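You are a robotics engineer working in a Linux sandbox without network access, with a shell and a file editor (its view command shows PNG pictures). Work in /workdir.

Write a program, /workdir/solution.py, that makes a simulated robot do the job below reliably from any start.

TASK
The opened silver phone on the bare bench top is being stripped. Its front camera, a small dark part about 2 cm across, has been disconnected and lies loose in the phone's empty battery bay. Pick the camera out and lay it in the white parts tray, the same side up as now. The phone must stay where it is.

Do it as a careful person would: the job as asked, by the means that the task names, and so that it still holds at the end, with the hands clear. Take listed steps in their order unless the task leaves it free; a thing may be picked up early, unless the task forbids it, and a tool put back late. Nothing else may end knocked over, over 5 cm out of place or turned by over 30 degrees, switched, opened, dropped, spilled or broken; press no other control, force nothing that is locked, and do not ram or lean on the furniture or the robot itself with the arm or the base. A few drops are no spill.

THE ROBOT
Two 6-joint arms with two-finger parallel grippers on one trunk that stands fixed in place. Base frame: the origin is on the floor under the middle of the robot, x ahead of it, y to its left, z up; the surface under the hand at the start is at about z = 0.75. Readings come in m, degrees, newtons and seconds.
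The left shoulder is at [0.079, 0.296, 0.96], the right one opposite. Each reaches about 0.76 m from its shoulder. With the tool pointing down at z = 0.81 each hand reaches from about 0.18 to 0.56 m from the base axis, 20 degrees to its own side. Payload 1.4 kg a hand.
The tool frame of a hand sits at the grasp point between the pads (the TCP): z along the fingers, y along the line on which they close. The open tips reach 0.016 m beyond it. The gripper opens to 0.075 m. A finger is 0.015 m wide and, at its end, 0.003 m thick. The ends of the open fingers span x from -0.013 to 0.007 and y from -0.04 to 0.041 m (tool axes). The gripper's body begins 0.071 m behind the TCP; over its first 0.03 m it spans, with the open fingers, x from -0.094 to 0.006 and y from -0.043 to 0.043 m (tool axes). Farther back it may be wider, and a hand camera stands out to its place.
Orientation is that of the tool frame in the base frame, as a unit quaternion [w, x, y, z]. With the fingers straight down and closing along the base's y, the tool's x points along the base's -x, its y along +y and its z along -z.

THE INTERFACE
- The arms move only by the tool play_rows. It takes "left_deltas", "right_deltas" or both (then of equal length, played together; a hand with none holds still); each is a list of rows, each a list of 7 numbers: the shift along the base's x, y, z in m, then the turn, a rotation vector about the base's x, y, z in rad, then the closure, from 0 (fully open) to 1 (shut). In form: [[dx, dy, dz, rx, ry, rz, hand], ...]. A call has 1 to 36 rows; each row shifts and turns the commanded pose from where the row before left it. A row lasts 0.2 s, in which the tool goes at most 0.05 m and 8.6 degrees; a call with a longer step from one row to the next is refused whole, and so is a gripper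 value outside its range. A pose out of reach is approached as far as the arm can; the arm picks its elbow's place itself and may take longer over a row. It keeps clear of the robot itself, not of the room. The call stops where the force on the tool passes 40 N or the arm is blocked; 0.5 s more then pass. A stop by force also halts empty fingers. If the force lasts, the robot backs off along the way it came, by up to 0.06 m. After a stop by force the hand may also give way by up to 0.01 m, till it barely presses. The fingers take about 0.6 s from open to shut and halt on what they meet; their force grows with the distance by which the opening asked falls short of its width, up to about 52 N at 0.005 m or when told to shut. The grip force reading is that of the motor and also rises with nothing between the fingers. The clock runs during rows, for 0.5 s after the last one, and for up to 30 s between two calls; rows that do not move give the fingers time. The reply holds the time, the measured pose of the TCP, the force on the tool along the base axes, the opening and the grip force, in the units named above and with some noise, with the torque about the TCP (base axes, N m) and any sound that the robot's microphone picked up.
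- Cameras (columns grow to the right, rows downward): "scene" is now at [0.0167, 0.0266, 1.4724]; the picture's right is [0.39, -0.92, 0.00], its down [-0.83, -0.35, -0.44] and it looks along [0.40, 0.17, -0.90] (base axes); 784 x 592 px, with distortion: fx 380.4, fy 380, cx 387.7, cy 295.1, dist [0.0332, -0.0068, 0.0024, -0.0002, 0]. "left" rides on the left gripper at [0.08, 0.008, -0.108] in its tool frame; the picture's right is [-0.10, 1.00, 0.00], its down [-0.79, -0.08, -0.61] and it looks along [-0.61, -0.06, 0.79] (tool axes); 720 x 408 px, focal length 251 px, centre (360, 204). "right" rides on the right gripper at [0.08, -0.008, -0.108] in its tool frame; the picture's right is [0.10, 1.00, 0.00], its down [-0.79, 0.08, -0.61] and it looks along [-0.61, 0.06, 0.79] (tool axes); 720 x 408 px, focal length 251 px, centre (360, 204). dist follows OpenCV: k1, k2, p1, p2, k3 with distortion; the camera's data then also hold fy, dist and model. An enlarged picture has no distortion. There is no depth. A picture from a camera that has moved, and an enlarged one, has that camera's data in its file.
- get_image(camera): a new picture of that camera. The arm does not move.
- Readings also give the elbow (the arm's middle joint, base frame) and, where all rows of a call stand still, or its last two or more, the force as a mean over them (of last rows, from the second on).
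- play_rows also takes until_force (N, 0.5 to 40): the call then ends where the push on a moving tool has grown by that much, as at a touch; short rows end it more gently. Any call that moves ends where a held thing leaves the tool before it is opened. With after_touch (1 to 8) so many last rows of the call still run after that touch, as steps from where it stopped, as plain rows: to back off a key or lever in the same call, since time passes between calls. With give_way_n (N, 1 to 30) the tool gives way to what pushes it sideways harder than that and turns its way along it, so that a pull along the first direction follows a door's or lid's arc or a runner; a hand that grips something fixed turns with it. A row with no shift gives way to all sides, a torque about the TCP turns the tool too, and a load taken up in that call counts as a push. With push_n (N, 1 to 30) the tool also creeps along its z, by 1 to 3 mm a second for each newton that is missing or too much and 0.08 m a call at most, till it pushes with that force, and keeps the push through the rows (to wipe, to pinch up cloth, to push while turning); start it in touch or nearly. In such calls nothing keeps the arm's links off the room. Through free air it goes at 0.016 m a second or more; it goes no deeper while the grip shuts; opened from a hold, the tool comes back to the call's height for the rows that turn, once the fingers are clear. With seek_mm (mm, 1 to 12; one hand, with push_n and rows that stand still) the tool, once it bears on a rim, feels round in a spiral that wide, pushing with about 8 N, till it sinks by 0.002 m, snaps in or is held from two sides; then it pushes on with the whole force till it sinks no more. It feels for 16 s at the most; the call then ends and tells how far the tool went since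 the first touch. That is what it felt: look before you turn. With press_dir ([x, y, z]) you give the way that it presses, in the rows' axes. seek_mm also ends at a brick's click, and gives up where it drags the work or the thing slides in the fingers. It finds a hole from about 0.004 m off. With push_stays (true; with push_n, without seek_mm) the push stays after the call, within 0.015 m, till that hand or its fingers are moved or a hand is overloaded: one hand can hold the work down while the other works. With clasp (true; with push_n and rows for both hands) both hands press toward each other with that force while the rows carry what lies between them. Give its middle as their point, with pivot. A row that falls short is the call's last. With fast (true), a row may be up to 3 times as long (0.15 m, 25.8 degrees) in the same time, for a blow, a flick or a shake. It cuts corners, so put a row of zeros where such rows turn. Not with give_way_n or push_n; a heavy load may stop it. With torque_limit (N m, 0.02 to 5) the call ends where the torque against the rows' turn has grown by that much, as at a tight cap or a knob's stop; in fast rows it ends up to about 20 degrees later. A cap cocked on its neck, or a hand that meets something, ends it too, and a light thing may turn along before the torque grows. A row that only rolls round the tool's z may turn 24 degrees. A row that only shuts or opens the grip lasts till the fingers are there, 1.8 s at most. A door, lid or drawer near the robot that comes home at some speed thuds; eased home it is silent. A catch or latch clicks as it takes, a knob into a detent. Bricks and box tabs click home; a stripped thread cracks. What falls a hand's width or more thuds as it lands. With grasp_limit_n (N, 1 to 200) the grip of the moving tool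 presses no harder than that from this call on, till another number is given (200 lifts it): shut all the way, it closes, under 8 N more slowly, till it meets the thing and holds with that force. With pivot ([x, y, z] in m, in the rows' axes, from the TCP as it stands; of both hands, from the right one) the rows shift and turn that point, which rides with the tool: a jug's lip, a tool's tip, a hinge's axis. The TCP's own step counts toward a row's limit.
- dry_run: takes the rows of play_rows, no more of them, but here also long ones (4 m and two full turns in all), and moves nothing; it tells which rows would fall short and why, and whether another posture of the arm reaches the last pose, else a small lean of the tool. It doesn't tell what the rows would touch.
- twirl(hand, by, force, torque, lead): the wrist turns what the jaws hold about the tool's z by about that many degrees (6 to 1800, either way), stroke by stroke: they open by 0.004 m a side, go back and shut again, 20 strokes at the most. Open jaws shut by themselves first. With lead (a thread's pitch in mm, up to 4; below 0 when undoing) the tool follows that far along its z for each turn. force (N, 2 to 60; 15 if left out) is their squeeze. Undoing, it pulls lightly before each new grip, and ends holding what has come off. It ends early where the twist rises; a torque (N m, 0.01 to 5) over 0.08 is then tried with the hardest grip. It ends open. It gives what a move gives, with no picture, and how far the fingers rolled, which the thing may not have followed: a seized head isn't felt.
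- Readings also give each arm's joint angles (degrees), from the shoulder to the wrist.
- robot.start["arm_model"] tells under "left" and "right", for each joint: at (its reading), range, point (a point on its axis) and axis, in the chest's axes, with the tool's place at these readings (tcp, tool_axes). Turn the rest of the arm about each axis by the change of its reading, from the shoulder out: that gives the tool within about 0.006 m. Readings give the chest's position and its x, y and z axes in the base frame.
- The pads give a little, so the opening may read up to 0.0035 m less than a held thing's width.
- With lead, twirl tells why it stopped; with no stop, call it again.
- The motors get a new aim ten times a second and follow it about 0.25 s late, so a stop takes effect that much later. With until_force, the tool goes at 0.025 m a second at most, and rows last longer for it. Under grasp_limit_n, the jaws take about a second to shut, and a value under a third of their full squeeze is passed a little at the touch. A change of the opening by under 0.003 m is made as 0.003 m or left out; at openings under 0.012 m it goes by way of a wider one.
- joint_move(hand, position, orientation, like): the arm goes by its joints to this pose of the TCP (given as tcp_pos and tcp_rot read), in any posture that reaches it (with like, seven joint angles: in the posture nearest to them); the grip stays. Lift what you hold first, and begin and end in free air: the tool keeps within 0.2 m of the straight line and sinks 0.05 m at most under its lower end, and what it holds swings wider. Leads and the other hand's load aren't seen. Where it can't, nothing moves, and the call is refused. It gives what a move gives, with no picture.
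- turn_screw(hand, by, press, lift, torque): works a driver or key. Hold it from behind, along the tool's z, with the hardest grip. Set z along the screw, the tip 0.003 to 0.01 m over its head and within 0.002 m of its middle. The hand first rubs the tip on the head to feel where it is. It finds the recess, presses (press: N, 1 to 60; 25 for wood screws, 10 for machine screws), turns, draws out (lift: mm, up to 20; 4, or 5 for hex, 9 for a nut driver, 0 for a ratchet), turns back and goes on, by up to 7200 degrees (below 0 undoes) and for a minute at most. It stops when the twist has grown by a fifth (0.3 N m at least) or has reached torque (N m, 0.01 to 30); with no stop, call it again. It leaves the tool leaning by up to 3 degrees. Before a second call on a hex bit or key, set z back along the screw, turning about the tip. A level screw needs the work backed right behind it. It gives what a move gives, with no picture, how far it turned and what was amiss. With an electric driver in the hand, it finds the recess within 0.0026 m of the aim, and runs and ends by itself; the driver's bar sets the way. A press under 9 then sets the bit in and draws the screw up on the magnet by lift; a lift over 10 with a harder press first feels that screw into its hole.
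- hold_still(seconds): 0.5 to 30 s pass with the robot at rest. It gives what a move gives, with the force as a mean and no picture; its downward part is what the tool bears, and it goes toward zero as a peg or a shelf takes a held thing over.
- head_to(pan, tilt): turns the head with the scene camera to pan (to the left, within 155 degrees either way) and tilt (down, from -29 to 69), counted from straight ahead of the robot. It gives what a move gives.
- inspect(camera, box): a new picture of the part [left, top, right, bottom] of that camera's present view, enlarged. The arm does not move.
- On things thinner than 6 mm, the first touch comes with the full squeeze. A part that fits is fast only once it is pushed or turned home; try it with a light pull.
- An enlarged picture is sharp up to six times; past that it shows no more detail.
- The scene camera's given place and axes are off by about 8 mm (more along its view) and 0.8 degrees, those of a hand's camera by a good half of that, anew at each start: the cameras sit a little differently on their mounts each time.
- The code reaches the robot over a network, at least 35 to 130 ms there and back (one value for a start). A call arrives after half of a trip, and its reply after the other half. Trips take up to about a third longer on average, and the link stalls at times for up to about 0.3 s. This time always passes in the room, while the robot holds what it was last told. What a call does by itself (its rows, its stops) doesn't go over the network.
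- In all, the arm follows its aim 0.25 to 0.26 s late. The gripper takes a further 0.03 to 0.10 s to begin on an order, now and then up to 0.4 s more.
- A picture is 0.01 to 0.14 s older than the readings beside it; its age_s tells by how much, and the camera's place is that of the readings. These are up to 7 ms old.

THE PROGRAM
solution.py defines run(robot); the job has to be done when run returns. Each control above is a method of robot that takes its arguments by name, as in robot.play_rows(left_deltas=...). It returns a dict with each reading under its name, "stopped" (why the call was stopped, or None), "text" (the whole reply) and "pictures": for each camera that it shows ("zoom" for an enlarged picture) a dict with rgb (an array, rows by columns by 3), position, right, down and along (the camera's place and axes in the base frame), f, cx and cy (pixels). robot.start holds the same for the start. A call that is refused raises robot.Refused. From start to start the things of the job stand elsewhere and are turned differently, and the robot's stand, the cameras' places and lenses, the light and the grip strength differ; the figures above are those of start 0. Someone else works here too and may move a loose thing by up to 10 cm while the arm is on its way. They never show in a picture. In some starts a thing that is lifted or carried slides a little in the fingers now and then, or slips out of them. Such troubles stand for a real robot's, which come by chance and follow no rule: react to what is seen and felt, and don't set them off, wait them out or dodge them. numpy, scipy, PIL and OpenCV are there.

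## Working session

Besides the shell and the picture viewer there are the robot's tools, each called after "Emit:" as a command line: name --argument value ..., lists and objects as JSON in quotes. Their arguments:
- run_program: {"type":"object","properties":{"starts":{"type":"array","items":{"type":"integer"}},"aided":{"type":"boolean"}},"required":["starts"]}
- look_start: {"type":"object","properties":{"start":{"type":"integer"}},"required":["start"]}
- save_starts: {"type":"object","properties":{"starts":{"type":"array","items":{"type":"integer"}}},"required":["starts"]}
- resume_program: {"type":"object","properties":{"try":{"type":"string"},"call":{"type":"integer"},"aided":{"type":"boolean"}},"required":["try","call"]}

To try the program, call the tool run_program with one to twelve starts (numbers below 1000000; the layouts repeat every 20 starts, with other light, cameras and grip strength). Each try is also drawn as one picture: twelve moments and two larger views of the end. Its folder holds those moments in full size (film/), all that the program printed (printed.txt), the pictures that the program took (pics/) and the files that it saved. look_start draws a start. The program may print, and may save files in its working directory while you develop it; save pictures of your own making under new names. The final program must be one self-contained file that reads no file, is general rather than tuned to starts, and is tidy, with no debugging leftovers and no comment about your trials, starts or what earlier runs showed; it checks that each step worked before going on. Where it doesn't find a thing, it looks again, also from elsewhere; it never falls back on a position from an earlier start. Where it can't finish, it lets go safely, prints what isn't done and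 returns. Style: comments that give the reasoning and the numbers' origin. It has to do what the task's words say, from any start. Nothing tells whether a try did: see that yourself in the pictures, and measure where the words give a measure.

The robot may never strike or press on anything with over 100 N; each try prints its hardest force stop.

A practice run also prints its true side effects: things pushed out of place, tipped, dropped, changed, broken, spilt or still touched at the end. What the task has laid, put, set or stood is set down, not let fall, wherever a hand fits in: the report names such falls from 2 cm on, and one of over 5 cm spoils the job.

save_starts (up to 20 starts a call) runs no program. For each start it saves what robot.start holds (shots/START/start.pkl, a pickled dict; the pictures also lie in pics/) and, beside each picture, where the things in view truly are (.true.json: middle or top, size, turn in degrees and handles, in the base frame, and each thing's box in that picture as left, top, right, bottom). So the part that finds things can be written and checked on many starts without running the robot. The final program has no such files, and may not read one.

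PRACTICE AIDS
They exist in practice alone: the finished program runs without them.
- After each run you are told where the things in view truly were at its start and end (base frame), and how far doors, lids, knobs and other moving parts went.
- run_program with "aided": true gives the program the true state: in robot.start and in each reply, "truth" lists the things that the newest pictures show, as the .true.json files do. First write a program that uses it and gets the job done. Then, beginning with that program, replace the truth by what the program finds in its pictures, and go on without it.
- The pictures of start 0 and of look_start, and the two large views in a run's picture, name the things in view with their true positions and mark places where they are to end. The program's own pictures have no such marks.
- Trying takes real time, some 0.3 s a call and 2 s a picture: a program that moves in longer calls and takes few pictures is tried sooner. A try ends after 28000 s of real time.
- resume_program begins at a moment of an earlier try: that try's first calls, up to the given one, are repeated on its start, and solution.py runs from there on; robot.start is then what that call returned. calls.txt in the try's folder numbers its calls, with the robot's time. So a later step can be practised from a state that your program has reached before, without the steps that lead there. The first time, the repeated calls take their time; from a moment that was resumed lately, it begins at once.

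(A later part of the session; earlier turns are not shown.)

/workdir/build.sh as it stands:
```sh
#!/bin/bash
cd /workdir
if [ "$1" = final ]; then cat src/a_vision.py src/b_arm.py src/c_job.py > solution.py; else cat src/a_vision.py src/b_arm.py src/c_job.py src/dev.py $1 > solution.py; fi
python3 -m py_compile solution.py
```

```bash
cd /workdir && cat src/c_job.py
```

```text
# ---------------------------------------------------------------- planning

Scene = namedtuple("Scene", "phone bay features tray clutter part")
Grasp = namedtuple("Grasp", "arm grip yaw tilt release")
Release = namedtuple("Release", "spot yaw tilt")


def part_margin(part, box):
    """How far the whole part lies inside a box; negative if some of it is outside."""
    return min(margin_inside(part.xy + point, box) for point in part_points(FLEX, part.yaw, part.lens_up))


def ground(scene):
    """The height of what the part lies on, and the boxes whose sides are walls to the fingers."""
    xy = scene.part.xy
    if part_margin(scene.part, scene.bay) > -2 * MM:
        return BAY_FLOOR, [scene.bay]
    if margin_inside(xy, scene.phone) > 0:      # on the boards or leaning on them, so it stands out above them
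        return BOARD_TOP, []
    if margin_inside(xy, scene.tray) > 0:
        return TRAY_FLOOR, [scene.tray._replace(size=np.array(TRAY_SIZE) - 2 * TRAY_WALL)]
    return 0.0, [scene.phone, scene.tray]


def cube_grip(turn, handicap):
    """A grip for the part lens up, when its flex lies too flat to be pinched.  Off the heading of
    choice a finger stands on the connector or the wing, and off the square, corners can slip out."""
    width = np.ptp(rectangle(CUBE_SIZE) @ flat_turn(turn)[:, 1])
    return Grip(turn, (0, 0), 7 * MM, width * MM, handicap + np.degrees(wrap(4 * turn) / 4) ** 2 / 10)


def edge_grip(turn, handicap):
    """A grip for the part lens down, on the raised flex's edges.  It is the surer, the more nearly the
    points that the pads meet lie opposite each other; the tips stand 3 mm short of the nearer one."""
    along, across = (FLEX @ flat_turn(turn)).T
    met = [along[np.abs(across - edge) < 0.3].mean() for edge in (across.min(), across.max())]
    middle = flat_turn(turn) @ (min(met) - 3, (across.min() + across.max()) / 2)
    return Grip(turn, middle, EDGE_WIDTH, np.ptp(across) * MM, handicap + 5 * np.ptp(met))


def grips(lens_up):
    """The grip of choice, and others all round for where it does not fit."""
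    grip, best_turn = (cube_grip, 0.0) if lens_up else (edge_grip, WING_AHEAD)
    return [grip(best_turn, 0)] + [grip(turn, 80) for turn in np.radians(np.arange(-180, 180, 15))]


def grip_place(part, grip):
    """Where the fingertips go for a grip, and their heading."""
    ahead = part_points(direction(grip.turn)[:2], part.yaw, part.lens_up)
    return part.xy + part_points(grip.middle, part.yaw, part.lens_up), heading(ahead)


def room_for_fingers(scene, grip):
    """The least distance from the half open fingers to a wall; negative if they would stand on it."""
    xy, yaw = grip_place(scene.part, grip)
    span = grip.width + 2 * (FINGER_GAP + TIP_THICKNESS)
    corners = xy + rectangle((FINGER_WIDTH, span), (FINGER_WIDTH / 2, 0)) @ flat_turn(yaw).T
    return min((np.sign(margin_inside(scene.part.xy, box)) * margin_inside(corner, box)
                for box in ground(scene)[1] for corner in corners), default=np.inf)


def tray_release(arm, tray, tilts):
    """Where and with which of these tilts an arm lets go in the tray; None if it is out of reach.

    Tilt gives reach, and so does stopping short of the middle; 2 mm of that count as a degree.
    """
    yaw = arm.outward(tray.xy)
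    for _, short, tilt in sorted((tilt + short / 2, short, tilt) for short in (0, 10, 20) for tilt in tilts):
        spot = np.append(tray.xy, BENCH_Z + TRAY_FLOOR) - short * MM * direction(yaw)
        if margin_inside(spot[:2], tray) > TRAY_MARGIN and arm.can_work(spot + arm.offset, attitude(yaw, tilt)):
            return Release(spot + arm.offset, yaw, tilt)
    return None


def bench_release(arm, other, phone, tray, tilts):
    """A bare spot between phone and tray from which the other hand can take the part on, or None."""
    for tilt in tilts:
        for xy in np.linspace(tray.xy, phone.xy, 20):
            spot, yaw = np.append(xy, BENCH_Z), (arm.outward(xy) + other.outward(xy)) / 2
            if (max(margin_inside(xy, phone), margin_inside(xy, tray)) < -TRAY_MARGIN
                    and arm.can_work(spot + arm.offset, attitude(yaw, tilt))
                    and other.can_work(spot, attitude(yaw, GRIP_TILTS[-3]))):
                return Release(spot + arm.offset, yaw, tilt)
    return None


def turning_place(arm, scene):
    """The spot and heading with most room for turning the part over, or None.

    The spots lie close around the phone, where there is bench.  The hand can lean back only when it
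    heads 30 degrees or more off its arm; heading to the left leaves the part handy for the cube grip.
    """
    options = []
    along, radius = TURNING_ROOM.T
    for local in product(np.linspace(-0.1, 0.1, 9), np.linspace(-0.16, 0.16, 17)):
        xy = scene.phone.xy + flat_turn(scene.phone.yaw) @ local
        for yaw in arm.outward(xy) + np.radians(np.arange(30, 101, 10)):
            room = scene.clutter.query(xy + np.outer(along, direction(yaw)[:2]))[0] - radius
            options.append((room.min(), Release(np.append(xy, BENCH_Z) + arm.offset, yaw, GRIP_TILTS[0])))
    for room, place in sorted(options, key=lambda option: -option[0]):
        lane = [place.spot + ahead * direction(place.yaw) for ahead in (-RUN_UP, RUN_UP / 2)]
        if (room > 0 and all(arm.can_work(spot, attitude(place.yaw, BACK_TILT)) for spot in lane)
                and arm.can_work(place.spot, attitude(arm.outward(place.spot), STEEP_TILT))):
            return place
    return None


def clear_views(arm, scene, rotation):
    """Places for the fingertips, best first, at which their camera sees them against bare bench."""
    sight = rotation @ TIP_SIGHT
    beyond = SHADOWLESS_HEIGHT / -sight[2]      # the bench's distance past the tips, per theirs from the camera
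    spread = (1 + beyond) * FULL_OPENING / 2 * rotation[:2, 1]

    def merit(xy):
        """The line of sight errs by up to 3 cm; where there is room for that, nearer is better."""
        behind = np.array([xy + spread, xy - spread])
        room = min(*scene.clutter.query(behind)[0], *np.linalg.norm(behind - scene.part.xy, axis=1))
        return min(room, 0.05) - 0.1 * np.linalg.norm(xy - scene.phone.xy)

    for xy in sorted(scene.phone.xy + list(product(np.linspace(-0.12, 0.12, 9), repeat=2)), key=merit, reverse=True):
        place = np.append(xy, BENCH_Z) - beyond * sight
        if arm.linkage.reaches(place - rotation @ STATED_TIP, rotation):
            yield place


def plan_grasp(arm, grip, spot, yaw, release):
    """A cost and the most upright grasp that reaches the spot and suits the release, if there is one.

    An upright grip is the surest.  More tilt at the release tips the part up by the difference; it
    sinks back flat when it is set down.  A hand with no release of its own is the last choice.
    """
    for tilt in GRIP_TILTS:
        tipping = max(release.tilt - tilt, 0) if release else 0
        if tipping <= TIPPING and arm.can_work(spot, arm.skew.T @ attitude(yaw, tilt)):
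            return tilt ** 2 / 8 + (tipping if release else 200), Grasp(arm, grip, yaw, tilt, release)
    return np.inf, None


def choose_grasp(arms, scene, missed):
    """The hand and grip that cost least.  missed holds the headings of grips that have just failed."""
    lens_up = scene.part.lens_up
    releases = [tray_release(arm, scene.tray, RELEASE_TILTS) if lens_up else turning_place(arm, scene)
                for arm in arms]
    least_cost, best = np.inf, None
    for grip in grips(lens_up):
        xy, yaw = grip_place(scene.part, grip)
        # Walls are known to about 2 mm.  Coming 2 mm too near one outweighs the grip of choice, and
        # so do two misses at about this heading.
        handicap = (grip.handicap + 45 * max(2 - room_for_fingers(scene, grip) / MM, 0)
                    + 60 * sum(abs(wrap(yaw - miss)) < np.radians(20) for miss in missed))
        for arm, release in zip(arms, releases):
            if handicap < least_cost:
                spot = np.append(xy, BENCH_Z + ground(scene)[0]) + arm.offset
                cost, grasp = plan_grasp(arm, grip, spot, yaw, release)
                if cost + handicap < least_cost:
                    least_cost, best = cost + handicap, grasp
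    if best is None:
        raise Setback("neither hand reaches the part")
    return best


def release_tilts(grasp):
    return [tilt for tilt in RELEASE_TILTS if 0 <= tilt - grasp.tilt <= TIPPING]


# ---------------------------------------------------------------- the job

class Job:
    def __init__(self, robot):
        self.robot = robot
        self.arms = [Arm(robot, "left"), Arm(robot, "right")]
        self.last_place = []        # where the part was last seen or left the fingers, once it has been
        self.origin = None          # the way to put it back where it was last picked up
        self.missed = []            # headings of the grips that failed since it was last lifted

    def other(self, arm):
        return self.arms[arm is self.arms[0]]

    def head_view(self):
        return View(self.robot.get_image(camera="scene")["pictures"]["scene"])

    def head_zoom(self, view, xy):
        return enlarge(self.robot, "scene", view.size, view.project(np.append(xy, BENCH_Z)), 6)

    def leave_part(self, arm):
        arm.let_go()
        self.last_place = [(arm.tip - arm.offset)[:2]]

    def clear_hands(self):
        """Put back what is still held, then go straight up and beside the trunk, out of the head's view."""
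        for arm, side in zip(self.arms, (1, -1)):
            if arm.holding and self.origin and arm.tip[2] > self.origin.spot[2] + 0.01:
                origin, self.origin = self.origin, None     # if that fails too, the hand just opens
                arm.rise(origin.spot[2] + CARRY_HEIGHT - arm.tip[2])
                self.set_down(arm, origin)
            if arm.closure == 1.0:
                self.leave_part(arm)
            if arm.tip[2] < BENCH_Z + 0.025:
                arm.rise(CARRY_HEIGHT)
            park = PARK * (1, side, 1)
            if np.linalg.norm(arm.tip - park) > 0.03:
                arm.move(park, attitude(0, 0))

    def survey(self):
        """Phone, tray and part by the head camera, or None.

        An enlarged picture covers 0.12 m around its middle.  The likely places are tried from each
        angle of the head before the bench around the phone is.
        """
        for far, (pan, tilt) in product((False, True), HEAD_ANGLES):
            self.robot.head_to(pan=pan, tilt=tilt)
            view = self.head_view()
            phone, tray = find_phone(view, *WORK_AREA), find_tray(view, *WORK_AREA)
            if phone is None or tray is None:
                continue
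            close_up = self.head_zoom(view, phone.xy)
            phone = find_phone(close_up, phone.xy, 0.11) or phone
            for xy in circle(0.15, phone.xy)[::4] if far else (*self.last_place, phone.xy, tray.xy):
                part = find_part(close_up if xy is phone.xy else self.head_zoom(view, xy), xy, 0.12)
                if part is not None:
                    self.last_place = [part.xy]
                    return Scene(phone, find_bay(close_up, phone), phone_features(close_up, phone.xy, 0.08),
                                 tray, find_clutter(view), part)
        return None

    def measure_fingertips(self, grasp, scene):
        """Find the wide open fingers in the hand camera's picture."""
        arm, outward = grasp.arm, grasp.arm.outward(scene.part.xy)
        # High up, the arm reaches only with the hand within 45 degrees of its own heading.
        rotation = attitude(outward + np.clip(wrap(grasp.yaw - outward), -np.pi / 4, np.pi / 4), GRIP_TILTS[0])
        arm.open_to(FULL_OPENING)
        for place in islice(clear_views(arm, scene, rotation), 4):
            arm.move(place, rotation)
            tip = find_fingertips(arm.look(2.5), arm.tcp, arm.rotation, arm.opening)
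            if tip is not None:
                # The tips truly are about where stated, so the bench seems shifted as much as they do.
                arm.tip_in_tool, arm.offset = tip, rotation @ (tip - STATED_TIP)
                return
        raise Setback("the fingertips do not show clearly")

    def sight_part(self, grasp, scene, spot, floor_z=None, first_look=False):
        """The part by the hand camera: the grip's place in the arm's readings, and its heading.

        It is looked for only as far around the expected spot as that can err, so that none of the
        phone's fittings is mistaken for it.  Until the floor has been felt, its height and the hand's
        skew come from the phone's picture.
        """
        arm, part = grasp.arm, scene.part
        view, radius = arm.look(2 if first_look else 3), 0.04 if first_look else 0.012
        xy = spot[:2] + part.xy - grip_place(part, grasp.grip)[0]
        if floor_z is None:
            located = locate_camera(view, scene.phone, scene.features)
            if located:
                skew, position = located
                offset = view.turned(skew, arm.tip).position - position
                if np.linalg.norm(offset) > 0.04:       # more than head camera and arm err together
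                    raise Setback("the phone is not where it was")
                arm.skew, arm.offset = skew, offset
                if first_look:
                    xy, radius = part.xy + offset[:2], 0.02
            floor_z = BENCH_Z + ground(scene)[0] + arm.offset[2]
        view = view.turned(arm.skew, arm.tip)
        fit = fit_part(view, part.lens_up, np.append(xy, floor_z), radius, part.yaw, 30)
        if fit.score < 0.85 * LEAST_SCORE[part.lens_up]:    # fingers and walls may hide some of it
            raise Setback("the part is not where it was")
        xy, yaw = grip_place(part._replace(xy=fit.xy, yaw=fit.yaw), grasp.grip)
        return np.append(xy, floor_z), yaw

    def approach(self, grasp, scene):
        """Bring the half open fingers over the part, looking twice on the way."""
        arm = grasp.arm
        if arm.tip_in_tool is STATED_TIP:
            self.measure_fingertips(grasp, scene)
        arm.open_to(grasp.grip.width + 2 * FINGER_GAP)
        xy, yaw = grip_place(scene.part, grasp.grip)
        spot = np.append(xy, BENCH_Z + ground(scene)[0]) + arm.offset
        for height in (HOVER_HEIGHT, LOW_HEIGHT):
            _, grasp = plan_grasp(arm, grasp.grip, spot, yaw, grasp.release)
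            if grasp is None:
                raise Setback("the part is out of reach")
            arm.move(spot + height * UP, arm.skew.T @ attitude(yaw, grasp.tilt))
            spot, yaw = self.sight_part(grasp, scene, spot, first_look=height == HOVER_HEIGHT)
        return grasp, spot

    def straddle(self, grasp, scene, spot):
        """Set the fingertips on the floor on both sides of the part; gives the floor's height."""
        arm, frame, floor_z = grasp.arm, turn(grasp.yaw * UP), None
        for _ in range(4):
            arm.lower(spot, 0.01)
            spot, _ = self.sight_part(grasp, scene, spot, floor_z)
            if floor_z is None:
                arm.touch_down(spot)
            else:
                arm.lower(spot, 1 * MM)       # no second push, which can make the tips slide
            spot, _ = self.sight_part(grasp, scene, spot, floor_z or arm.tip[2])
            along, across, height = (arm.tip - spot) @ frame
            if abs(across) < GRIP_PLAY:             # so neither finger stands on top of it
                floor_z = spot[2]
                if GRIP_RANGE[0] < along < GRIP_RANGE[1] and height < 1.5 * MM:
                    return floor_z
            arm.rise(0.01)
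        raise Setback("the fingers did not come down beside the part")

    def pick(self, scene):
        """Grip the part and lift it; gives the grasp as made."""
        grasp = choose_grasp(self.arms, scene, self.missed)
        arm = grasp.arm
        self.missed.append(grasp.yaw)
        grasp, spot = self.approach(grasp, scene)
        floor_z = self.straddle(grasp, scene, spot)
        arm.offset[2] = floor_z - BENCH_Z - ground(scene)[0]
        self.origin = Release(np.append(arm.tip[:2], floor_z), grasp.yaw, grasp.tilt)
        arm.grip_and_lift(grasp.grip)
        self.missed.clear()
        return grasp

    def carry(self, grasp, scene):
        """Take the part over the tray, and follow the tray if it is moved meanwhile."""
        arm, tray, tilts = grasp.arm, scene.tray, release_tilts(grasp)
        for _ in range(3):
            release = tray_release(arm, tray, tilts) or bench_release(arm, self.other(arm), scene.phone, tray, tilts)
            if release is None:
                break
            # The second place, back where the part came from, leaves the head a free view.
            for place in (release, self.origin):
                arm.hover(place)
                seen = find_tray(self.head_view(), tray.xy, 0.2, arm.outline(), least_score=0.5)
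                if seen is not None:
                    break
            else:
                break
            if np.linalg.norm(seen.xy - tray.xy) < 0.01:
                return release
            tray = seen
        raise Setback("the tray cannot be seen or reached")

    def set_down(self, arm, release):
        arm.hover(release)
        arm.move(release.spot + LOW_HEIGHT * UP, arm.aim[1], step=SLOW)
        arm.touch_down(release.spot)
        self.leave_part(arm)

    def turn_over(self, grasp):
        """Turn a part that is held lens down, wing ahead, onto its back.

        The hand can pitch by 70 degrees before its camera or its body comes near the bench.  So it
        grips the part anew from behind and leans back, which points the wing nearly straight down.
        Dragged along the bench in a loose grip, the wing then swings on past the vertical, and the
        part sinks onto its back when it is let go.
        """
        arm, place = grasp.arm, grasp.release
        self.set_down(arm, Release(place.spot, arm.outward(place.spot), STEEP_TILT))
        start = arm.tip - RUN_UP * direction(place.yaw) + HOVER_HEIGHT * UP
        arm.grip_and_lift(grasp.grip)
        arm.move(start, attitude(place.yaw, BACK_TILT))
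        arm.shut(LOOSE_GRIP)
        arm.drag_down(direction(place.yaw))
        self.leave_part(arm)

    def advance(self, scene):
        """Pick the part up and bring it one step nearer to lying lens up in the tray."""
        grasp = self.pick(scene)
        arm = grasp.arm
        if scene.part.lens_up:
            self.set_down(arm, self.carry(grasp, scene))
        elif grasp.release is None:         # this hand has no room to turn it over
            relay = bench_release(arm, self.other(arm), scene.phone, scene.tray, release_tilts(grasp))
            self.set_down(arm, relay or self.origin)
        elif np.isclose(grasp.grip.turn, WING_AHEAD):
            self.turn_over(grasp)
        else:
            # Lay it so that this grip and the next, wing ahead, each take half of the turn between
            # them.  By way of the arm's own heading, the wrist turns the right way round.
            place = Release(grasp.release.spot, arm.outward(grasp.release.spot), grasp.tilt)
            arm.hover(place)
            self.set_down(arm, place._replace(yaw=place.yaw - wrap(grasp.grip.turn - WING_AHEAD) / 2))


def run(robot):
    job = Job(robot)
    for rounds_left in reversed(range(ROUNDS)):
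        try:
            job.clear_hands()
            scene = job.survey()
            if scene is None:
                print("The phone, the tray or the part is nowhere in sight.")
                break
            if scene.part.lens_up and part_margin(scene.part, scene.tray) > 0:
                print("The front camera lies in the parts tray, lens up.")
                return
            if rounds_left > 1:     # the last rounds only let go, draw back and check
                job.advance(scene)
        except (Setback, robot.Refused) as setback:
            print(f"Looking again: {setback}")
    print("Not done: the front camera was not seen lying lens up in the parts tray.")
```

```bash
cd /workdir && cat src/dev.py src/exp7.py src/exp11.py; cat brief.sh; ls runs | tail -8
```

```text
# ======== DEV LOGGING (not part of the final program)
import builtins as _bi, traceback as _tb, functools as _ft, time as _time, pickle as _pk
_LOG = open("dev.txt", "w") if __name__ != "offline" else None
def _fmt(v):
    if isinstance(v, Found): return "Found(%s %.0f %.2f)" % (_fmt(v.xy), np.degrees(v.yaw), v.score)
    if isinstance(v, Box): return "Box(%s %.0f)" % (_fmt(v.xy), np.degrees(v.yaw))
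    if isinstance(v, Grasp): return "Grasp(%s %.0f %.0f g%.0f)" % (v.arm.hand, np.degrees(v.yaw), v.tilt, np.degrees(v.grip.turn))
    if isinstance(v, Part): return "Part(%s %.0f %s)" % (_fmt(v.xy), np.degrees(v.yaw), 0 if v.lens_up else 2)
    if isinstance(v, Release): return "Release(%s %.0f %.0f)" % (_fmt(v.spot), np.degrees(v.yaw), v.tilt)
    if isinstance(v, np.ndarray) and v.size <= 3: return str(np.round(v * 1e3, 1).tolist())
    if isinstance(v, np.ndarray) and v.shape == (3, 3): return "R" + str(np.round(np.degrees(turn_between(np.eye(3), v)), 1).tolist())
    if isinstance(v, tuple): return "(" + ", ".join(_fmt(x) for x in v) + ")"
    if isinstance(v, float): return "%.4f" % v
    if isinstance(v, np.ndarray): return "arr%s" % (v.shape,)
    return str(v)[:60]
def _say(*a):
    _bi.print(*a, file=_LOG, flush=True)
def _wrap(owner, name, after):
    f = owner[name] if isinstance(owner, dict) else getattr(owner, name)
    @_ft.wraps(f)
    def g(*a, **k):
        try:
            r = f(*a, **k)
        except Exception as e:
            _say("!!", name, repr(e)); raise
        after(name, a, k, r)
        return r
    if isinstance(owner, dict): owner[name] = g
    else: setattr(owner, name, g)
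for _n in ("find_phone", "find_part", "find_tray", "find_fingertips", "locate_camera", "choose_grasp", "bench_release", "find_bay", "turning_place"):
    _wrap(globals(), _n, lambda n, a, k, r: _say("  ", n, _fmt(r)))
_wrap(globals(), "choose_grasp", lambda n, a, k, r: _say("   choose_grasp room %.1f floor %.0f" % (room_for_fingers(a[1], r.grip) * 1e3, ground(a[1])[0] * 1e3), "cube" if a[1].part.lens_up else "edge"))
_wrap(globals(), "fit_part", lambda n, a, k, r: _say("  ", n, 0 if a[1] else 2, _fmt(r)))
def _moved(n, a, k, r):
    arm = a[0]
    _say("   move", arm.hand[0], "tip", _fmt(arm.tip), "lead", _fmt(arm.tip - a[1]), "open %.1f" % (arm.opening * 1e3), "Fz", arm._r[arm.hand + "_wrist_force"][2], "Fxy %.1f" % arm.drag, "t", arm._r["time"])
_wrap(Arm, "move", _moved)
_wrap(Arm, "read", lambda n, a, k, r: setattr(a[0], "_r", a[1]))
for _n in ("shut", "open_to", "touch_down", "rise"):
    _wrap(Arm, _n, lambda n, a, k, r: _say(n, "tip", _fmt(a[0].tip), "open %.1f" % (a[0].opening * 1e3), "grip", a[0]._r[a[0].hand + "_grip_force"]))
_wrap(Job, "sight_part", lambda n, a, k, r: _say(n, "tip-spot", _fmt((a[1].arm.tip - r[0]) @ turn(a[1].yaw * UP)), "yaw %.0f" % np.degrees(r[1]), "offset", _fmt(a[1].arm.offset)))
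for _n in [n for n in dir(Job) if not n.startswith("_") and n not in ("sight_part", "head_view", "head_zoom", "survey", "other")]:
    _wrap(Job, _n, lambda n, a, k, r: _say("==", n, _fmt(r)))
class _Spy:
    def __init__(self, robot): self._robot, self.start, self.Refused, self.n = robot, robot.start, robot.Refused, 0
    def __getattr__(self, name):
        def call(**k):
            r = getattr(self._robot, name)(**k); self.n += 1
            if r.get("stopped"): _say("STOPPED", r["stopped"])
            if name in ("inspect", "get_image"):
                _say("  #%d" % self.n, name, k.get("camera"), " ".join("%s %s %.0f t%s" % (t["name"][-6:], _fmt(np.array(t["centre"])), t["yaw"], t.get("tilt")) for t in r.get("truth", []) if t["name"] in ("front camera", "parts tray") or (t["name"] == "opened phone" and t["centre"][2] < 0.77)))
            return r
        return call
_run = run
def _resumed(robot):
    if "left_tcp_pos" not in robot.start or "right_tcp_pos" not in robot.start:
        robot.start.update({k: v for k, v in robot.hold_still(seconds=0.5).items() if k not in robot.start})
def run(robot):
    _resumed(robot)
    t = _time.process_time()
    try: _run(_Spy(robot))
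    except Exception as e: _say(_tb.format_exc()); _bi.print('CRASH', repr(e)[:150])
    finally: _say("cpu %.0f" % (_time.process_time() - t))

_run0=_run; _Job=Job
def _truth(robot):
    r=robot.get_image(camera="scene")
    T={t["name"]:t for t in r.get("truth",[]) if t["name"]!="opened phone" or t["centre"][2]<0.77}
    return T
def _exp(robot):
    global Job, ROUNDS, print
    import builtins
    job=_Job(robot); Job=lambda r: job
    ROUNDS=10
    rng=np.random.default_rng(int(abs(robot.start["left_tcp_pos"][0]*1e4+robot.start["right_tcp_pos"][1]*1e6)))
    said=[]; print=lambda *a: said.append(a[0])
    home=None
    for n in range(5):
        try:
            job.clear_hands(); scene=job.survey()
            if home is None: home=scene.part.xy
            arms=job.arms; job.arms=arms[:1]
            try: grasp=job.pick(scene); arm=grasp.arm
            finally: job.arms=arms
            f=rng.choice([0,0.05,0.1,0.15,0.2,0.25,0.65,0.7,0.75])+rng.uniform(-0.03,0.03)
            line=scene.tray.xy-home; xy=home+f*line+rng.uniform(-0.012,0.012,2)
            v=np.append(line/np.linalg.norm(line),0)*rng.choice([0.004,0.016])
            yaw=(1-f)*0+f*arm.outward(xy)+rng.uniform(-0.5,0.5)
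            spot=np.append(xy,BENCH_Z+0.002)+arm.offset
            tilt=grasp.tilt+rng.uniform(0,20)
            arm.move(spot+CARRY_HEIGHT*UP-2*v,attitude(yaw,tilt))
            arm.aim=(arm.aim[0]+4*v,arm.aim[1]); arm.closure=0.7
            arm.play([[*v.tolist(),0,0,0,0.7]]*4)
            job.last_place=[(arm.tip-arm.offset)[:2]]
        except (Setback,robot.Refused) as e: builtins.print("(setup: %s)"%str(e)[:50])
        job.clear_hands(); T=_truth(robot); c=T.get("front camera"); p=T["opened phone"]; p0=np.array(p["centre"])
        _say("=========== DROP",n)
        desc="%s z%.0f t%s y%.0f"%(np.round((np.array(c["centre"])-p0)[:2]*1e3).astype(int).tolist(),c["centre"][2]*1e3-750,c.get("tilt"),c["yaw"]+90) if c else "unseen"
        said.clear(); k=robot.n; _run0(robot); T=_truth(robot); c=T.get("front camera",{})
        short=[s.replace("Looking again: ","").replace("the ","")[:22] if "held thing" not in s else "slip" for s in said]
        builtins.print(n,desc,"->",short[:-1],"OK" if said[-1].startswith("The front") else "FAIL","t%s"%c.get("tilt"),robot.n-k,"ph",np.round(np.linalg.norm(np.array(T["opened phone"]["centre"])-p0)*1e3))
        if not said[-1].startswith("The front"): return
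_run=_exp

def _exp(robot):
    global GRIP_AIM, GRIP_RANGE
    job=Job(robot); rng=np.random.default_rng(int(abs(robot.start["left_tcp_pos"][0]*1e4+robot.start["right_tcp_pos"][1]*1e6)))
    GRIP_RANGE=(-3*MM,5*MM)
    scene=None; out=[]
    for n in range(N_GRIPS):
        how=HOWS[n%len(HOWS)]
        try:
            if scene is None:
                job.clear_hands(); scene=job.survey()
                if scene is None or not scene.part.lens_up or part_margin(scene.part,scene.bay)<0: break
                grasp=choose_grasp(job.arms,scene,[]); arm=grasp.arm
                if grasp.grip.turn: break
                grasp,spot=job.approach(grasp,scene)
            GRIP_AIM=rng.uniform(*AIMS)*MM
            z=job.straddle(grasp,scene,spot); spot=np.append(arm.tip[:2],z)
            if n==0: home=Release(spot,grasp.yaw,grasp.tilt)
            s0,y0=job.sight_part(grasp,scene,spot,z); F=turn(grasp.yaw*UP); rel=(arm.tip-s0)@F; t0=arm.tip
            if how=="ease":
                arm.move(arm.aimed_tip+4*MM*UP,arm.aim[1])
            if how=="ease8":
                arm.move(arm.aimed_tip+4*MM*UP,arm.aim[1]); arm.move(arm.aimed_tip+3*MM*UP,arm.aim[1])
            if how=="hard": arm.move(arm.aimed_tip-8*MM*UP,arm.aim[1],step=0.004)
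            if how=="step": arm.open_to(11*MM)
            if how=="slow": arm.shut(5)
            t1=arm.tip; push=arm.push
            arm.shut(); o=arm.opening
            try: s1,y1=job.sight_part(grasp,scene,s0,z); rel1=(arm.tip-s1)@F
            except Setback: s1=None
            _say("GRIP",how,"open %.1f"%(o*1e3),"rel",_fmt(rel),"tipmove",_fmt((t1-t0)@F),"push %.1f"%push,"after",_fmt(rel1) if s1 is not None else None,"dyaw %.0f"%np.degrees(wrap(y1-y0)) if s1 is not None else "")
            out.append("%.0f"%(o*1e3))
            if s1 is not None and o>7*MM and (np.linalg.norm((arm.tip-home.spot)[:2]*(0.3,1))>3*MM or abs(wrap(y1))>0.3):
                arm.rise(0.02); arm.move(home.spot+0.02*UP,arm.skew.T@attitude(0,grasp.tilt)); arm.touch_down(home.spot)
                s1=np.append(arm.tip[:2],z); scene=scene._replace(part=scene.part._replace(yaw=0))
            arm.open_to(grasp.grip.width+2*FINGER_GAP)
            if s1 is None or o<7*MM: scene=None; continue
            arm.rise(0.02); 
            spot,y=job.sight_part(grasp,scene,s1,z)
            part=Part((spot-arm.offset)[:2],y,True); scene=scene._replace(part=part)
            if room_for_fingers(scene,grasp.grip)<1*MM: scene=None; continue
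            grasp=grasp._replace(yaw=y)
            arm.move(spot+LOW_HEIGHT*UP+np.append(rng.uniform(-3,3,2)*MM,0),arm.skew.T@attitude(y+rng.normal()*0.04,grasp.tilt))
        except Setback as e:
            _say("SETBACK",e); out.append("S"); scene=None
    print(" ".join(out))
N_GRIPS=30; HOWS=["hard"]; AIMS=(-0.5,1.5)
_run=_exp
#!/bin/bash
# brief.sh RUNDIR : the main events of a try
grep -E "^(!!|STOPPED|== (approach|turn_over|set_down|carry|advance)|shut|   find_part|   choose_grasp|   bench_release|cpu)|get_image scene|^sight_part" runs/$1/dev.txt | grep -v "^!! \(move\|rise\|advance\)" | sed -E 's/ phone \[[^]]*\] -?[0-9]+ t[0-9]+//; s/ s tray.*//; s/offset.*//; s/get_image scene//' | awk '/^sight_part/{ if ($0 ~ /, -?[01]\.[0-9]\] yaw/) print; next} {print}' | cut -c1-${2:-130}
051_start33
052_start21
052_start27
053_start22
054_start45
054_start48
054_start51
054_start56
```

```bash
cd /workdir && ls runs/054_start45 && sed -n '262,345p' runs/054_start45/dev.txt | cut -c1-190
```

```text
calls.txt
dev.txt
film
film.png
pics
printed.txt
solution.py
  #173 get_image scene camera [465.0, 96.0, 753.0] -100 t0  phone [480.0, 92.0, 753.0] -90 t0 s tray [394.0, -31.0, 757.0] 178 t0
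   find_phone Box([474.0, 84.0] 0)
   find_tray Box([388.0, -36.0] 87)
  #174 inspect scene camera [465.0, 96.0, 753.0] -100 t0  phone [480.0, 92.0, 753.0] -90 t0 s tray [394.0, -31.0, 757.0] 178 t0
   find_phone Box([474.0, 86.0] 0)
  #175 inspect scene camera [465.0, 96.0, 753.0] -100 t0  phone [480.0, 92.0, 753.0] -90 t0 s tray [394.0, -31.0, 757.0] 178 t0
   fit_part 0 Found([460.9, 93.1] -10 0.84)
   find_part Part([460.9, 93.1] -10 0)
   find_bay Box([469.5, 95.5] 0)
   choose_grasp Grasp(left -10 6 g0)
   choose_grasp room 3.0 floor 1 cube
open_to tip [259.4, 309.1, 929.0] open 18.2 grip 0.0
   move l tip [472.7, 91.2, 799.8] lead [1.6, 1.6, 4.1] open 18.2 Fz -1.3 Fxy 13.0 t 171.8
  #178 inspect left camera [465.0, 96.0, 753.0] -100 t0  phone [480.0, 92.0, 753.0] -90 t0 s tray [394.0, -31.0, 757.0] 178 t0
   locate_camera (R[2.5, 1.8, 2.1], [384.1, 121.2, 917.5])
   fit_part 0 Found([468.0, 89.0] -10 0.84)
sight_part tip-spot [4.3, 3.0, 47.5] yaw -10 offset [7.3, -4.2, 1.3]
   move l tip [470.1, 88.1, 776.9] lead [2.1, -0.9, 2.6] open 18.2 Fz 0.9 Fxy 6.1 t 173.2
  #180 inspect left camera [465.0, 96.0, 753.0] -100 t0  phone [480.0, 92.0, 753.0] -90 t0 s tray [394.0, -31.0, 757.0] 178 t0
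   locate_camera (R[2.3, 3.2, 1.8], [382.4, 115.5, 896.6])
   fit_part 0 Found([467.5, 88.8] -10 0.86)
sight_part tip-spot [2.6, -0.2, 25.5] yaw -10 offset [6.4, -4.6, 0.3]
== approach (Grasp(left -10 6 g0), [467.5, 88.8, 751.3])
   move l tip [468.8, 88.7, 774.1] lead [2.0, -0.6, 1.8] open 18.2 Fz 0.5 Fxy 1.7 t 174.3
   move l tip [467.8, 89.2, 771.7] lead [1.7, -0.2, 1.4] open 18.2 Fz 0.0 Fxy 3.3 t 175.1
   move l tip [469.1, 88.2, 771.2] lead [3.1, -0.9, 3.0] open 18.2 Fz 1.3 Fxy 1.3 t 175.9
   move l tip [467.3, 88.9, 767.8] lead [2.1, -0.5, 1.5] open 18.2 Fz 0.1 Fxy 8.0 t 176.7
   move l tip [466.4, 89.3, 765.8] lead [1.1, -0.1, 1.5] open 18.2 Fz 0.6 Fxy 3.2 t 177.5
   move l tip [466.2, 89.2, 765.5] lead [0.3, 0.1, 3.2] open 18.2 Fz 1.1 Fxy 4.0 t 178.2
   move l tip [466.5, 89.0, 764.8] lead [-0.0, 0.1, 4.5] open 18.2 Fz 1.6 Fxy 9.7 t 179.0
   move l tip [467.1, 88.8, 762.2] lead [0.1, -0.0, 3.9] open 18.2 Fz 1.2 Fxy 3.7 t 179.8
   move l tip [466.5, 88.9, 759.5] lead [-0.7, 0.1, 3.2] open 18.2 Fz 1.0 Fxy 4.6 t 180.6
  #190 inspect left camera [465.0, 96.0, 753.0] -100 t0  phone [480.0, 92.0, 753.0] -90 t0 s tray [394.0, -31.0, 757.0] 178 t0
   locate_camera (R[3.3, 3.8, 2.0], [380.2, 113.7, 882.4])
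   fit_part 0 Found([467.7, 88.8] -10 0.81)
sight_part tip-spot [-1.2, -0.1, 9.2] yaw -10 offset [6.8, -4.5, -0.7]
   move l tip [466.9, 88.9, 758.0] lead [-0.9, 0.2, 3.7] open 18.2 Fz 1.4 Fxy 4.9 t 181.7
   move l tip [466.5, 88.9, 756.2] lead [-1.7, 0.2, 3.9] open 18.2 Fz 0.9 Fxy 5.2 t 182.5
   move l tip [467.5, 88.2, 754.2] lead [-1.3, -0.4, 3.9] open 18.2 Fz -0.3 Fxy 1.7 t 183.3
   move l tip [467.7, 88.4, 752.4] lead [-1.2, -0.5, 4.1] open 18.2 Fz 1.4 Fxy 5.7 t 184.1
   move l tip [467.6, 88.3, 752.1] lead [-1.3, -0.8, 5.8] open 18.2 Fz 2.6 Fxy 4.6 t 184.9
   move l tip [467.9, 88.6, 752.1] lead [-1.0, -0.7, 7.8] open 18.2 Fz 2.6 Fxy 3.4 t 185.6
   move l tip [467.6, 88.2, 751.7] lead [-1.2, -1.2, 9.4] open 18.2 Fz 2.6 Fxy 5.5 t 186.4
   move l tip [468.1, 89.0, 751.5] lead [-0.7, -0.7, 11.2] open 18.2 Fz 4.1 Fxy 3.3 t 187.2
   move l tip [468.0, 88.8, 751.4] lead [-0.6, -0.8, 13.1] open 18.2 Fz 4.5 Fxy 3.9 t 188.0
   move l tip [468.2, 88.9, 752.7] lead [-0.4, -0.7, 4.4] open 18.2 Fz 0.8 Fxy 2.4 t 188.8
touch_down tip [468.2, 88.9, 752.7] open 18.2 grip 0.0
  #201 inspect left camera [465.0, 96.0, 753.0] -100 t0  phone [480.0, 92.0, 753.0] -90 t0 s tray [394.0, -31.0, 757.0] 178 t0
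   fit_part 0 Found([466.7, 89.5] -10 0.84)
sight_part tip-spot [1.6, -0.3, 0.0] yaw -10 offset [6.8, -4.5, -0.7]
== straddle 0.7527
shut tip [468.9, 88.5, 753.2] open 9.1 grip 32.4
   move l tip [468.4, 88.4, 753.6] lead [-0.5, -0.1, 0.4] open 9.1 Fz -0.6 Fxy 3.9 t 191.4
   move l tip [468.8, 88.0, 756.3] lead [-0.4, -0.6, -0.9] open 9.1 Fz 0.2 Fxy 8.2 t 192.2
   move l tip [469.0, 88.1, 757.9] lead [-0.3, -0.8, -1.3] open 9.1 Fz -0.8 Fxy 1.3 t 192.9
   move l tip [468.7, 88.2, 758.3] lead [-0.5, -0.9, -2.9] open 9.1 Fz -0.4 Fxy 2.3 t 193.7
   move l tip [467.3, 89.0, 758.5] lead [-2.0, -0.2, -4.6] open 9.1 Fz -1.9 Fxy 4.3 t 194.5
   move l tip [467.7, 88.5, 760.5] lead [-2.4, -0.4, -4.6] open 9.1 Fz -0.2 Fxy 2.2 t 195.3
   move l tip [468.7, 88.3, 763.4] lead [-2.0, -0.6, -3.7] open 9.1 Fz -0.7 Fxy 5.0 t 196.1
   move l tip [466.9, 89.8, 781.5] lead [-3.8, 0.9, -10.4] open 9.6 Fz -3.3 Fxy 1.3 t 197.5
rise tip [466.9, 89.8, 781.5] open 9.6 grip 10.3
== pick Grasp(left -10 6 g0)
   move l tip [396.1, -40.6, 793.8] lead [1.3, -0.1, 4.2] open 9.6 Fz -0.5 Fxy 6.2 t 199.8
  #212 get_image scene camera [393.0, -23.0, 792.0] -135 t2  phone [480.0, 92.0, 753.0] -90 t0 s tray [394.0, -31.0, 757.0] 178 t0
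   find_tray Box([386.0, -38.0] 87)
== carry Release([394.8, -40.5, 754.7] -46 6)
   move l tip [395.8, -40.9, 793.7] lead [1.0, -0.4, 4.1] open 9.6 Fz 0.3 Fxy 8.2 t 200.8
   move l tip [397.2, -41.6, 782.8] lead [2.3, -1.1, 6.2] open 9.6 Fz 1.3 Fxy 13.4 t 201.8
   move l tip [396.2, -41.3, 779.2] lead [2.6, -1.4, 4.5] open 9.6 Fz 1.1 Fxy 5.7 t 202.7
   move l tip [394.7, -40.6, 776.4] lead [1.8, -1.1, 3.7] open 9.6 Fz 0.9 Fxy 2.5 t 203.5
   move l tip [395.3, -41.4, 775.6] lead [2.3, -2.0, 4.9] open 9.6 Fz 0.8 Fxy 1.3 t 204.3
   move l tip [394.1, -39.3, 771.4] lead [1.4, -0.4, 2.7] open 9.6 Fz 1.7 Fxy 6.2 t 205.0
   move l tip [394.7, -41.0, 771.0] lead [1.6, -1.5, 4.3] open 9.6 Fz 1.5 Fxy 5.5 t 205.8
   move l tip [394.4, -40.3, 769.3] lead [1.3, -1.1, 4.6] open 9.6 Fz 1.3 Fxy 6.1 t 206.7
   move l tip [395.0, -41.3, 766.9] lead [1.6, -2.0, 4.2] open 9.6 Fz 0.9 Fxy 3.4 t 207.4
   move l tip [395.6, -41.8, 766.6] lead [2.4, -2.9, 6.0] open 9.6 Fz 2.1 Fxy 1.2 t 208.2
   move l tip [393.7, -40.3, 762.6] lead [0.9, -2.1, 3.9] open 9.6 Fz 1.2 Fxy 10.1 t 209.0
   move l tip [393.9, -39.5, 760.2] lead [0.5, -1.1, 3.5] open 9.6 Fz 1.0 Fxy 10.4 t 209.8
   move l tip [393.6, -39.3, 758.3] lead [-0.2, -0.5, 3.6] open 9.6 Fz 1.0 Fxy 6.3 t 210.5
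   move l tip [394.4, -39.9, 756.8] lead [0.0, -0.5, 4.1] open 9.6 Fz 1.5 Fxy 7.4 t 211.3
   move l tip [394.6, -39.9, 756.6] lead [0.0, -0.3, 5.9] open 9.6 Fz 2.5 Fxy 6.9 t 212.1
   move l tip [394.4, -40.8, 756.7] lead [-0.2, -0.9, 8.0] open 9.6 Fz 2.9 Fxy 0.2 t 212.9
   move l tip [394.7, -40.3, 756.4] lead [-0.1, -0.6, 9.7] open 9.6 Fz 3.7 Fxy 5.6 t 213.6
   move l tip [394.5, -40.7, 756.2] lead [-0.4, -0.9, 11.5] open 9.6 Fz 3.3 Fxy 3.4 t 214.4
```

```bash
cd /workdir && grep -n "did not close\|DROP" runs/054_start45/dev.txt | cut -c1-120; grep -n "^shut" runs/054_start45/dev.txt; cat runs/054_start45/printed.txt
```

```text
73:=========== DROP 0
260:=========== DROP 1
428:!! pick Setback('the fingers did not close on the part')
441:=========== DROP 2
506:!! pick Setback('the fingers did not close on the part')
521:=========== DROP 3
600:=========== DROP 4
658:!! pick Setback('the fingers did not close on the part')
659:!! advance Setback('the fingers did not close on the part')
57:shut tip [478.5, 94.0, 751.7] open 9.6 grip 11.4
127:shut tip [473.3, 97.3, 752.0] open 8.5 grip 18.7
244:shut tip [397.5, -42.2, 757.8] open 9.3 grip 24.8
313:shut tip [468.9, 88.5, 753.2] open 9.1 grip 32.4
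426:shut tip [391.0, -39.3, 756.9] open 0.0 grip 0.0
504:shut tip [351.3, -48.1, 756.9] open 0.0 grip 0.1
583:shut tip [346.2, -31.4, 758.7] open 9.8 grip 9.4
656:shut tip [441.4, 56.9, 757.8] open 0.0 grip 38.3
943:shut tip [458.2, 68.7, 756.5] open 17.0 grip 14.8
1019:shut tip [458.9, 64.4, 758.5] open 16.3 grip 10.3
0 [-8, 11] z3 t0 y36 -> [] OK t0 82 ph 0.0
1 [-15, 4] z3 t0 y-10 -> [] OK t0 76 ph 0.0
(setup: the fingers did not close on the part)
2 [-125, -118] z6 t0 y-83 -> [] OK t0 5 ph 0.0
(setup: the fingers did not close on the part)
3 [-123, -105] z6 t0 y202 -> [] OK t0 5 ph 0.0
4 [-35, -29] z6 t176 y258 -> ['fingers did not close ', 'slip', 'part is not where it w', 'part is not where it w', 'part is not where it w', 'part is not where it w', 'slip', 'slip'] FAIL t0 305 ph 21.0
```

```bash
cd /workdir && sed -n '385,432p;470,510p' runs/054_start45/dev.txt | cut -c1-150
```

```text
   choose_grasp room 32.2 floor 3 cube
open_to tip [261.8, 308.8, 926.7] open 17.6 grip 0.1
   move l tip [395.9, -32.1, 795.7] lead [-0.3, -0.4, 1.0] open 17.6 Fz -0.1 Fxy 8.5 t 240.1
  #254 inspect left camera [391.0, -22.0, 756.0] -135 t0  phone [480.0, 92.0, 753.0] -90 t0 s tray [394.0, -31.0, 757.0] 178 t0
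   locate_camera None
   fit_part 0 Found([390.9, -38.7] -44 0.81)
sight_part tip-spot [-1.0, 8.3, 41.0] yaw -44 offset [6.8, -4.5, 1.7]
   move l tip [394.8, -40.9, 784.1] lead [3.9, -2.2, 7.4] open 17.6 Fz 1.0 Fxy 5.8 t 241.7
  #256 inspect left camera [391.0, -22.0, 756.0] -135 t0  phone [480.0, 92.0, 753.0] -90 t0 s tray [394.0, -31.0, 757.0] 178 t0
   locate_camera None
   fit_part 0 Found([390.9, -39.4] -44 0.82)
sight_part tip-spot [3.9, 1.6, 29.4] yaw -44 offset [6.8, -4.5, 1.7]
== approach (Grasp(left -44 6 g0), [390.9, -39.4, 754.7])
   move l tip [391.3, -39.1, 779.4] lead [2.4, -1.2, 4.7] open 17.6 Fz 0.6 Fxy 1.3 t 242.9
   move l tip [391.8, -39.6, 778.2] lead [3.1, -1.5, 5.5] open 17.6 Fz 1.5 Fxy 1.3 t 243.6
   move l tip [391.1, -39.6, 776.5] lead [2.9, -1.6, 5.8] open 17.6 Fz 0.7 Fxy 1.5 t 244.4
   move l tip [391.8, -40.2, 776.0] lead [3.8, -2.3, 7.3] open 17.6 Fz 1.9 Fxy 0.7 t 245.2
   move l tip [391.1, -39.8, 773.4] lead [3.6, -2.3, 6.7] open 17.6 Fz 1.0 Fxy 4.8 t 246.0
   move l tip [390.7, -39.1, 770.5] lead [3.3, -1.8, 5.8] open 17.6 Fz 0.1 Fxy 1.8 t 246.8
   move l tip [391.1, -39.8, 769.8] lead [3.6, -2.4, 7.1] open 17.6 Fz 1.9 Fxy 0.9 t 247.5
   move l tip [390.3, -39.2, 766.6] lead [2.9, -2.0, 5.9] open 17.6 Fz 2.2 Fxy 5.9 t 248.3
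   move l tip [390.6, -39.6, 764.1] lead [3.0, -2.3, 5.4] open 17.6 Fz 1.8 Fxy 1.2 t 249.1
  #266 inspect left camera [391.0, -22.0, 756.0] -135 t0  phone [480.0, 92.0, 753.0] -90 t0 s tray [394.0, -31.0, 757.0] 178 t0
   locate_camera None
   fit_part 0 Found([391.0, -39.4] -44 0.78)
sight_part tip-spot [-0.1, -0.4, 9.4] yaw -44 offset [6.8, -4.5, 1.7]
   move l tip [390.2, -39.2, 762.8] lead [2.4, -2.0, 6.1] open 17.6 Fz 1.6 Fxy 0.9 t 250.2
   move l tip [391.1, -39.4, 760.7] lead [2.9, -2.1, 6.0] open 17.6 Fz 2.0 Fxy 0.3 t 251.0
   move l tip [391.1, -39.9, 759.5] lead [3.0, -2.6, 6.8] open 17.6 Fz 1.4 Fxy 0.9 t 251.8
   move l tip [390.4, -39.6, 757.1] lead [2.3, -2.6, 6.4] open 17.6 Fz 1.2 Fxy 0.6 t 252.6
   move l tip [390.5, -39.4, 756.8] lead [2.1, -2.5, 8.1] open 17.6 Fz 3.0 Fxy 3.4 t 253.3
   move l tip [390.6, -39.3, 756.6] lead [2.0, -2.4, 9.9] open 17.6 Fz 3.7 Fxy 1.6 t 254.1
   move l tip [390.8, -39.1, 756.6] lead [2.0, -2.2, 11.9] open 17.6 Fz 4.2 Fxy 3.0 t 254.9
   move l tip [390.9, -39.0, 756.3] lead [2.0, -2.0, 13.6] open 17.6 Fz 5.2 Fxy 3.6 t 255.7
   move l tip [390.7, -39.2, 756.2] lead [1.8, -2.0, 15.5] open 17.6 Fz 5.3 Fxy 4.3 t 256.4
   move l tip [390.7, -39.3, 757.1] lead [1.8, -2.1, 6.4] open 17.6 Fz 3.0 Fxy 1.9 t 257.2
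touch_down tip [390.7, -39.3, 757.1] open 17.6 grip 0.0
  #277 inspect left camera [391.0, -22.0, 756.0] -135 t0  phone [480.0, 92.0, 753.0] -90 t0 s tray [394.0, -31.0, 757.0] 178 t0
   fit_part 0 Found([390.5, -37.7] -44 0.82)
sight_part tip-spot [1.3, -1.0, 0.0] yaw -44 offset [6.8, -4.5, 1.7]
== straddle 0.7571
shut tip [391.0, -39.3, 756.9] open 0.0 grip 0.0
open_to tip [390.7, -39.1, 757.1] open 17.9 grip 0.1
!! pick Setback('the fingers did not close on the part')
   move l tip [390.3, -38.2, 759.8] lead [-0.4, 0.8, 2.7] open 17.9 Fz -0.1 Fxy 7.3 t 261.2
   move l tip [391.3, -39.5, 761.6] lead [0.4, -0.1, 2.5] open 17.9 Fz 0.0 Fxy 6.2 t 262.0
   move l tip [390.4, -39.4, 762.5] lead [-0.2, -0.2, 1.4] open 17.9 Fz -0.5 Fxy 0.6 t 262.8
   move l tip [390.3, -38.7, 762.3] lead [-0.4, 0.4, -0.8] open 17.9 Fz -0.1 Fxy 3.9 t 263.6
sight_part tip-spot [-9.1, 10.1, 43.1] yaw -80 offset [6.8, -4.5, 4.1]
   move l tip [353.5, -49.2, 784.0] lead [2.2, -1.0, 4.9] open 17.9 Fz 0.7 Fxy 1.0 t 285.6
  #303 inspect left camera [355.0, -26.0, 756.0] -173 t0  phone [480.0, 92.0, 753.0] -90 t0 s tray [394.0, -30.0, 757.0] 178 t0
   locate_camera None
   fit_part 0 Found([351.0, -47.9] -82 0.84)
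sight_part tip-spot [1.8, 2.2, 26.9] yaw -82 offset [6.8, -4.5, 4.1]
== approach (Grasp(left -80 6 g0), [351.0, -47.9, 757.1])
   move l tip [353.6, -50.4, 783.0] lead [3.6, -2.9, 5.9] open 17.9 Fz 0.5 Fxy 4.6 t 286.8
   move l tip [351.2, -48.6, 779.5] lead [2.5, -2.3, 4.4] open 17.9 Fz 0.9 Fxy 0.7 t 287.6
   move l tip [351.8, -49.4, 778.7] lead [3.2, -3.5, 5.6] open 17.9 Fz 1.5 Fxy 1.3 t 288.4
   move l tip [351.0, -48.5, 775.4] lead [2.8, -3.3, 4.3] open 17.9 Fz 1.5 Fxy 1.8 t 289.1
   move l tip [350.7, -47.5, 773.5] lead [2.6, -2.6, 4.4] open 17.9 Fz 0.9 Fxy 1.4 t 289.9
   move l tip [350.7, -47.8, 772.6] lead [2.4, -2.7, 5.5] open 17.9 Fz 1.8 Fxy 0.5 t 290.7
   move l tip [350.7, -48.3, 771.0] lead [2.2, -3.2, 5.9] open 17.9 Fz 2.0 Fxy 4.7 t 291.5
   move l tip [350.8, -48.2, 769.7] lead [2.2, -3.3, 6.6] open 17.9 Fz 1.2 Fxy 1.2 t 292.2
   move l tip [351.0, -48.7, 767.1] lead [2.4, -4.0, 6.0] open 17.9 Fz 0.0 Fxy 3.5 t 293.0
  #313 inspect left camera [355.0, -26.0, 756.0] -173 t0  phone [480.0, 92.0, 753.0] -90 t0 s tray [394.0, -30.0, 757.0] 178 t0
   locate_camera None
   fit_part 0 Found([351.7, -48.0] -80 0.86)
sight_part tip-spot [0.6, -0.7, 10.0] yaw -80 offset [6.8, -4.5, 4.1]
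   move l tip [351.8, -48.4, 766.0] lead [2.8, -4.1, 6.9] open 17.9 Fz 2.2 Fxy 0.4 t 294.2
   move l tip [351.5, -48.1, 763.5] lead [2.5, -4.0, 6.4] open 17.9 Fz 2.7 Fxy 1.1 t 295.0
   move l tip [351.9, -48.5, 761.6] lead [2.8, -4.4, 6.5] open 17.9 Fz 1.9 Fxy 0.5 t 295.8
   move l tip [351.7, -47.8, 759.8] lead [2.8, -4.0, 6.7] open 17.9 Fz 2.3 Fxy 0.8 t 296.5
   move l tip [351.6, -48.2, 757.3] lead [2.7, -4.3, 6.2] open 17.9 Fz 2.6 Fxy 0.8 t 297.3
   move l tip [351.4, -48.3, 756.9] lead [2.4, -4.5, 7.8] open 17.9 Fz 3.3 Fxy 4.7 t 298.1
   move l tip [351.6, -48.3, 757.0] lead [2.5, -4.6, 9.9] open 17.9 Fz 3.7 Fxy 2.7 t 298.9
   move l tip [351.9, -47.7, 756.8] lead [2.7, -4.2, 11.7] open 17.9 Fz 5.1 Fxy 1.6 t 299.7
   move l tip [351.3, -48.3, 757.5] lead [2.1, -4.8, 6.4] open 17.9 Fz 1.0 Fxy 1.1 t 300.4
touch_down tip [351.3, -48.3, 757.5] open 17.9 grip 0.0
  #323 inspect left camera [355.0, -26.0, 756.0] -173 t0  phone [480.0, 92.0, 753.0] -90 t0 s tray [394.0, -30.0, 757.0] 178 t0
   fit_part 0 Found([352.2, -46.9] -80 0.85)
sight_part tip-spot [1.3, -1.1, 0.0] yaw -80 offset [6.8, -4.5, 4.1]
== straddle 0.7575
shut tip [351.3, -48.1, 756.9] open 0.0 grip 0.1
open_to tip [351.6, -47.5, 757.2] open 17.9 grip 0.0
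!! pick Setback('the fingers did not close on the part')
   move l tip [351.1, -47.8, 759.7] lead [-0.5, -0.3, 2.5] open 17.9 Fz 0.8 Fxy 7.1 t 304.5
   move l tip [351.8, -48.0, 760.7] lead [0.0, -0.6, 1.5] open 17.9 Fz 0.3 Fxy 4.6 t 305.2
   move l tip [351.1, -47.0, 761.0] lead [-0.5, 0.1, -0.2] open 17.9 Fz -0.5 Fxy 3.9 t 306.0
   move l tip [352.3, -48.3, 763.4] lead [0.4, -1.0, 0.2] open 17.9 Fz -0.2 Fxy 4.1 t 306.8
```

```bash
cd /workdir && cat src/exp10.py; sed -n '274,281p' runs/054_start45/calls.txt | cut -c1-220; ./build.sh src/exp10.py
```

```text
def _exp(robot):
    arm=Arm(robot,"left"); arm.closure=1-0.017/0.075
    def T():
        r=robot.inspect(camera="left",box=[300,120,420,188]); t=[t for t in r["truth"] if t["name"]=="front camera"]
        return "%s %s t%s"%(_fmt(np.array(t[0]["centre"])),t[0]["yaw"],t[0].get("tilt")) if t else None
    print(T())
    for w in ():
        arm.open_to(w*MM); print(w,_fmt(arm.tip),"%.1f"%(arm.opening*1e3),arm._r["left_grip_force"],arm.push,T())
    arm.shut(); print(_fmt(arm.tip),"%.1f"%(arm.opening*1e3),arm._r["left_grip_force"],T())
_run=_exp
274 255.7 s play_rows
275 256.4 s play_rows
276 257.2 s play_rows
277 257.3 s inspect
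278 259.3 s play_rows
279 260.5 s play_rows
280 261.2 s play_rows
281 262.0 s play_rows
```

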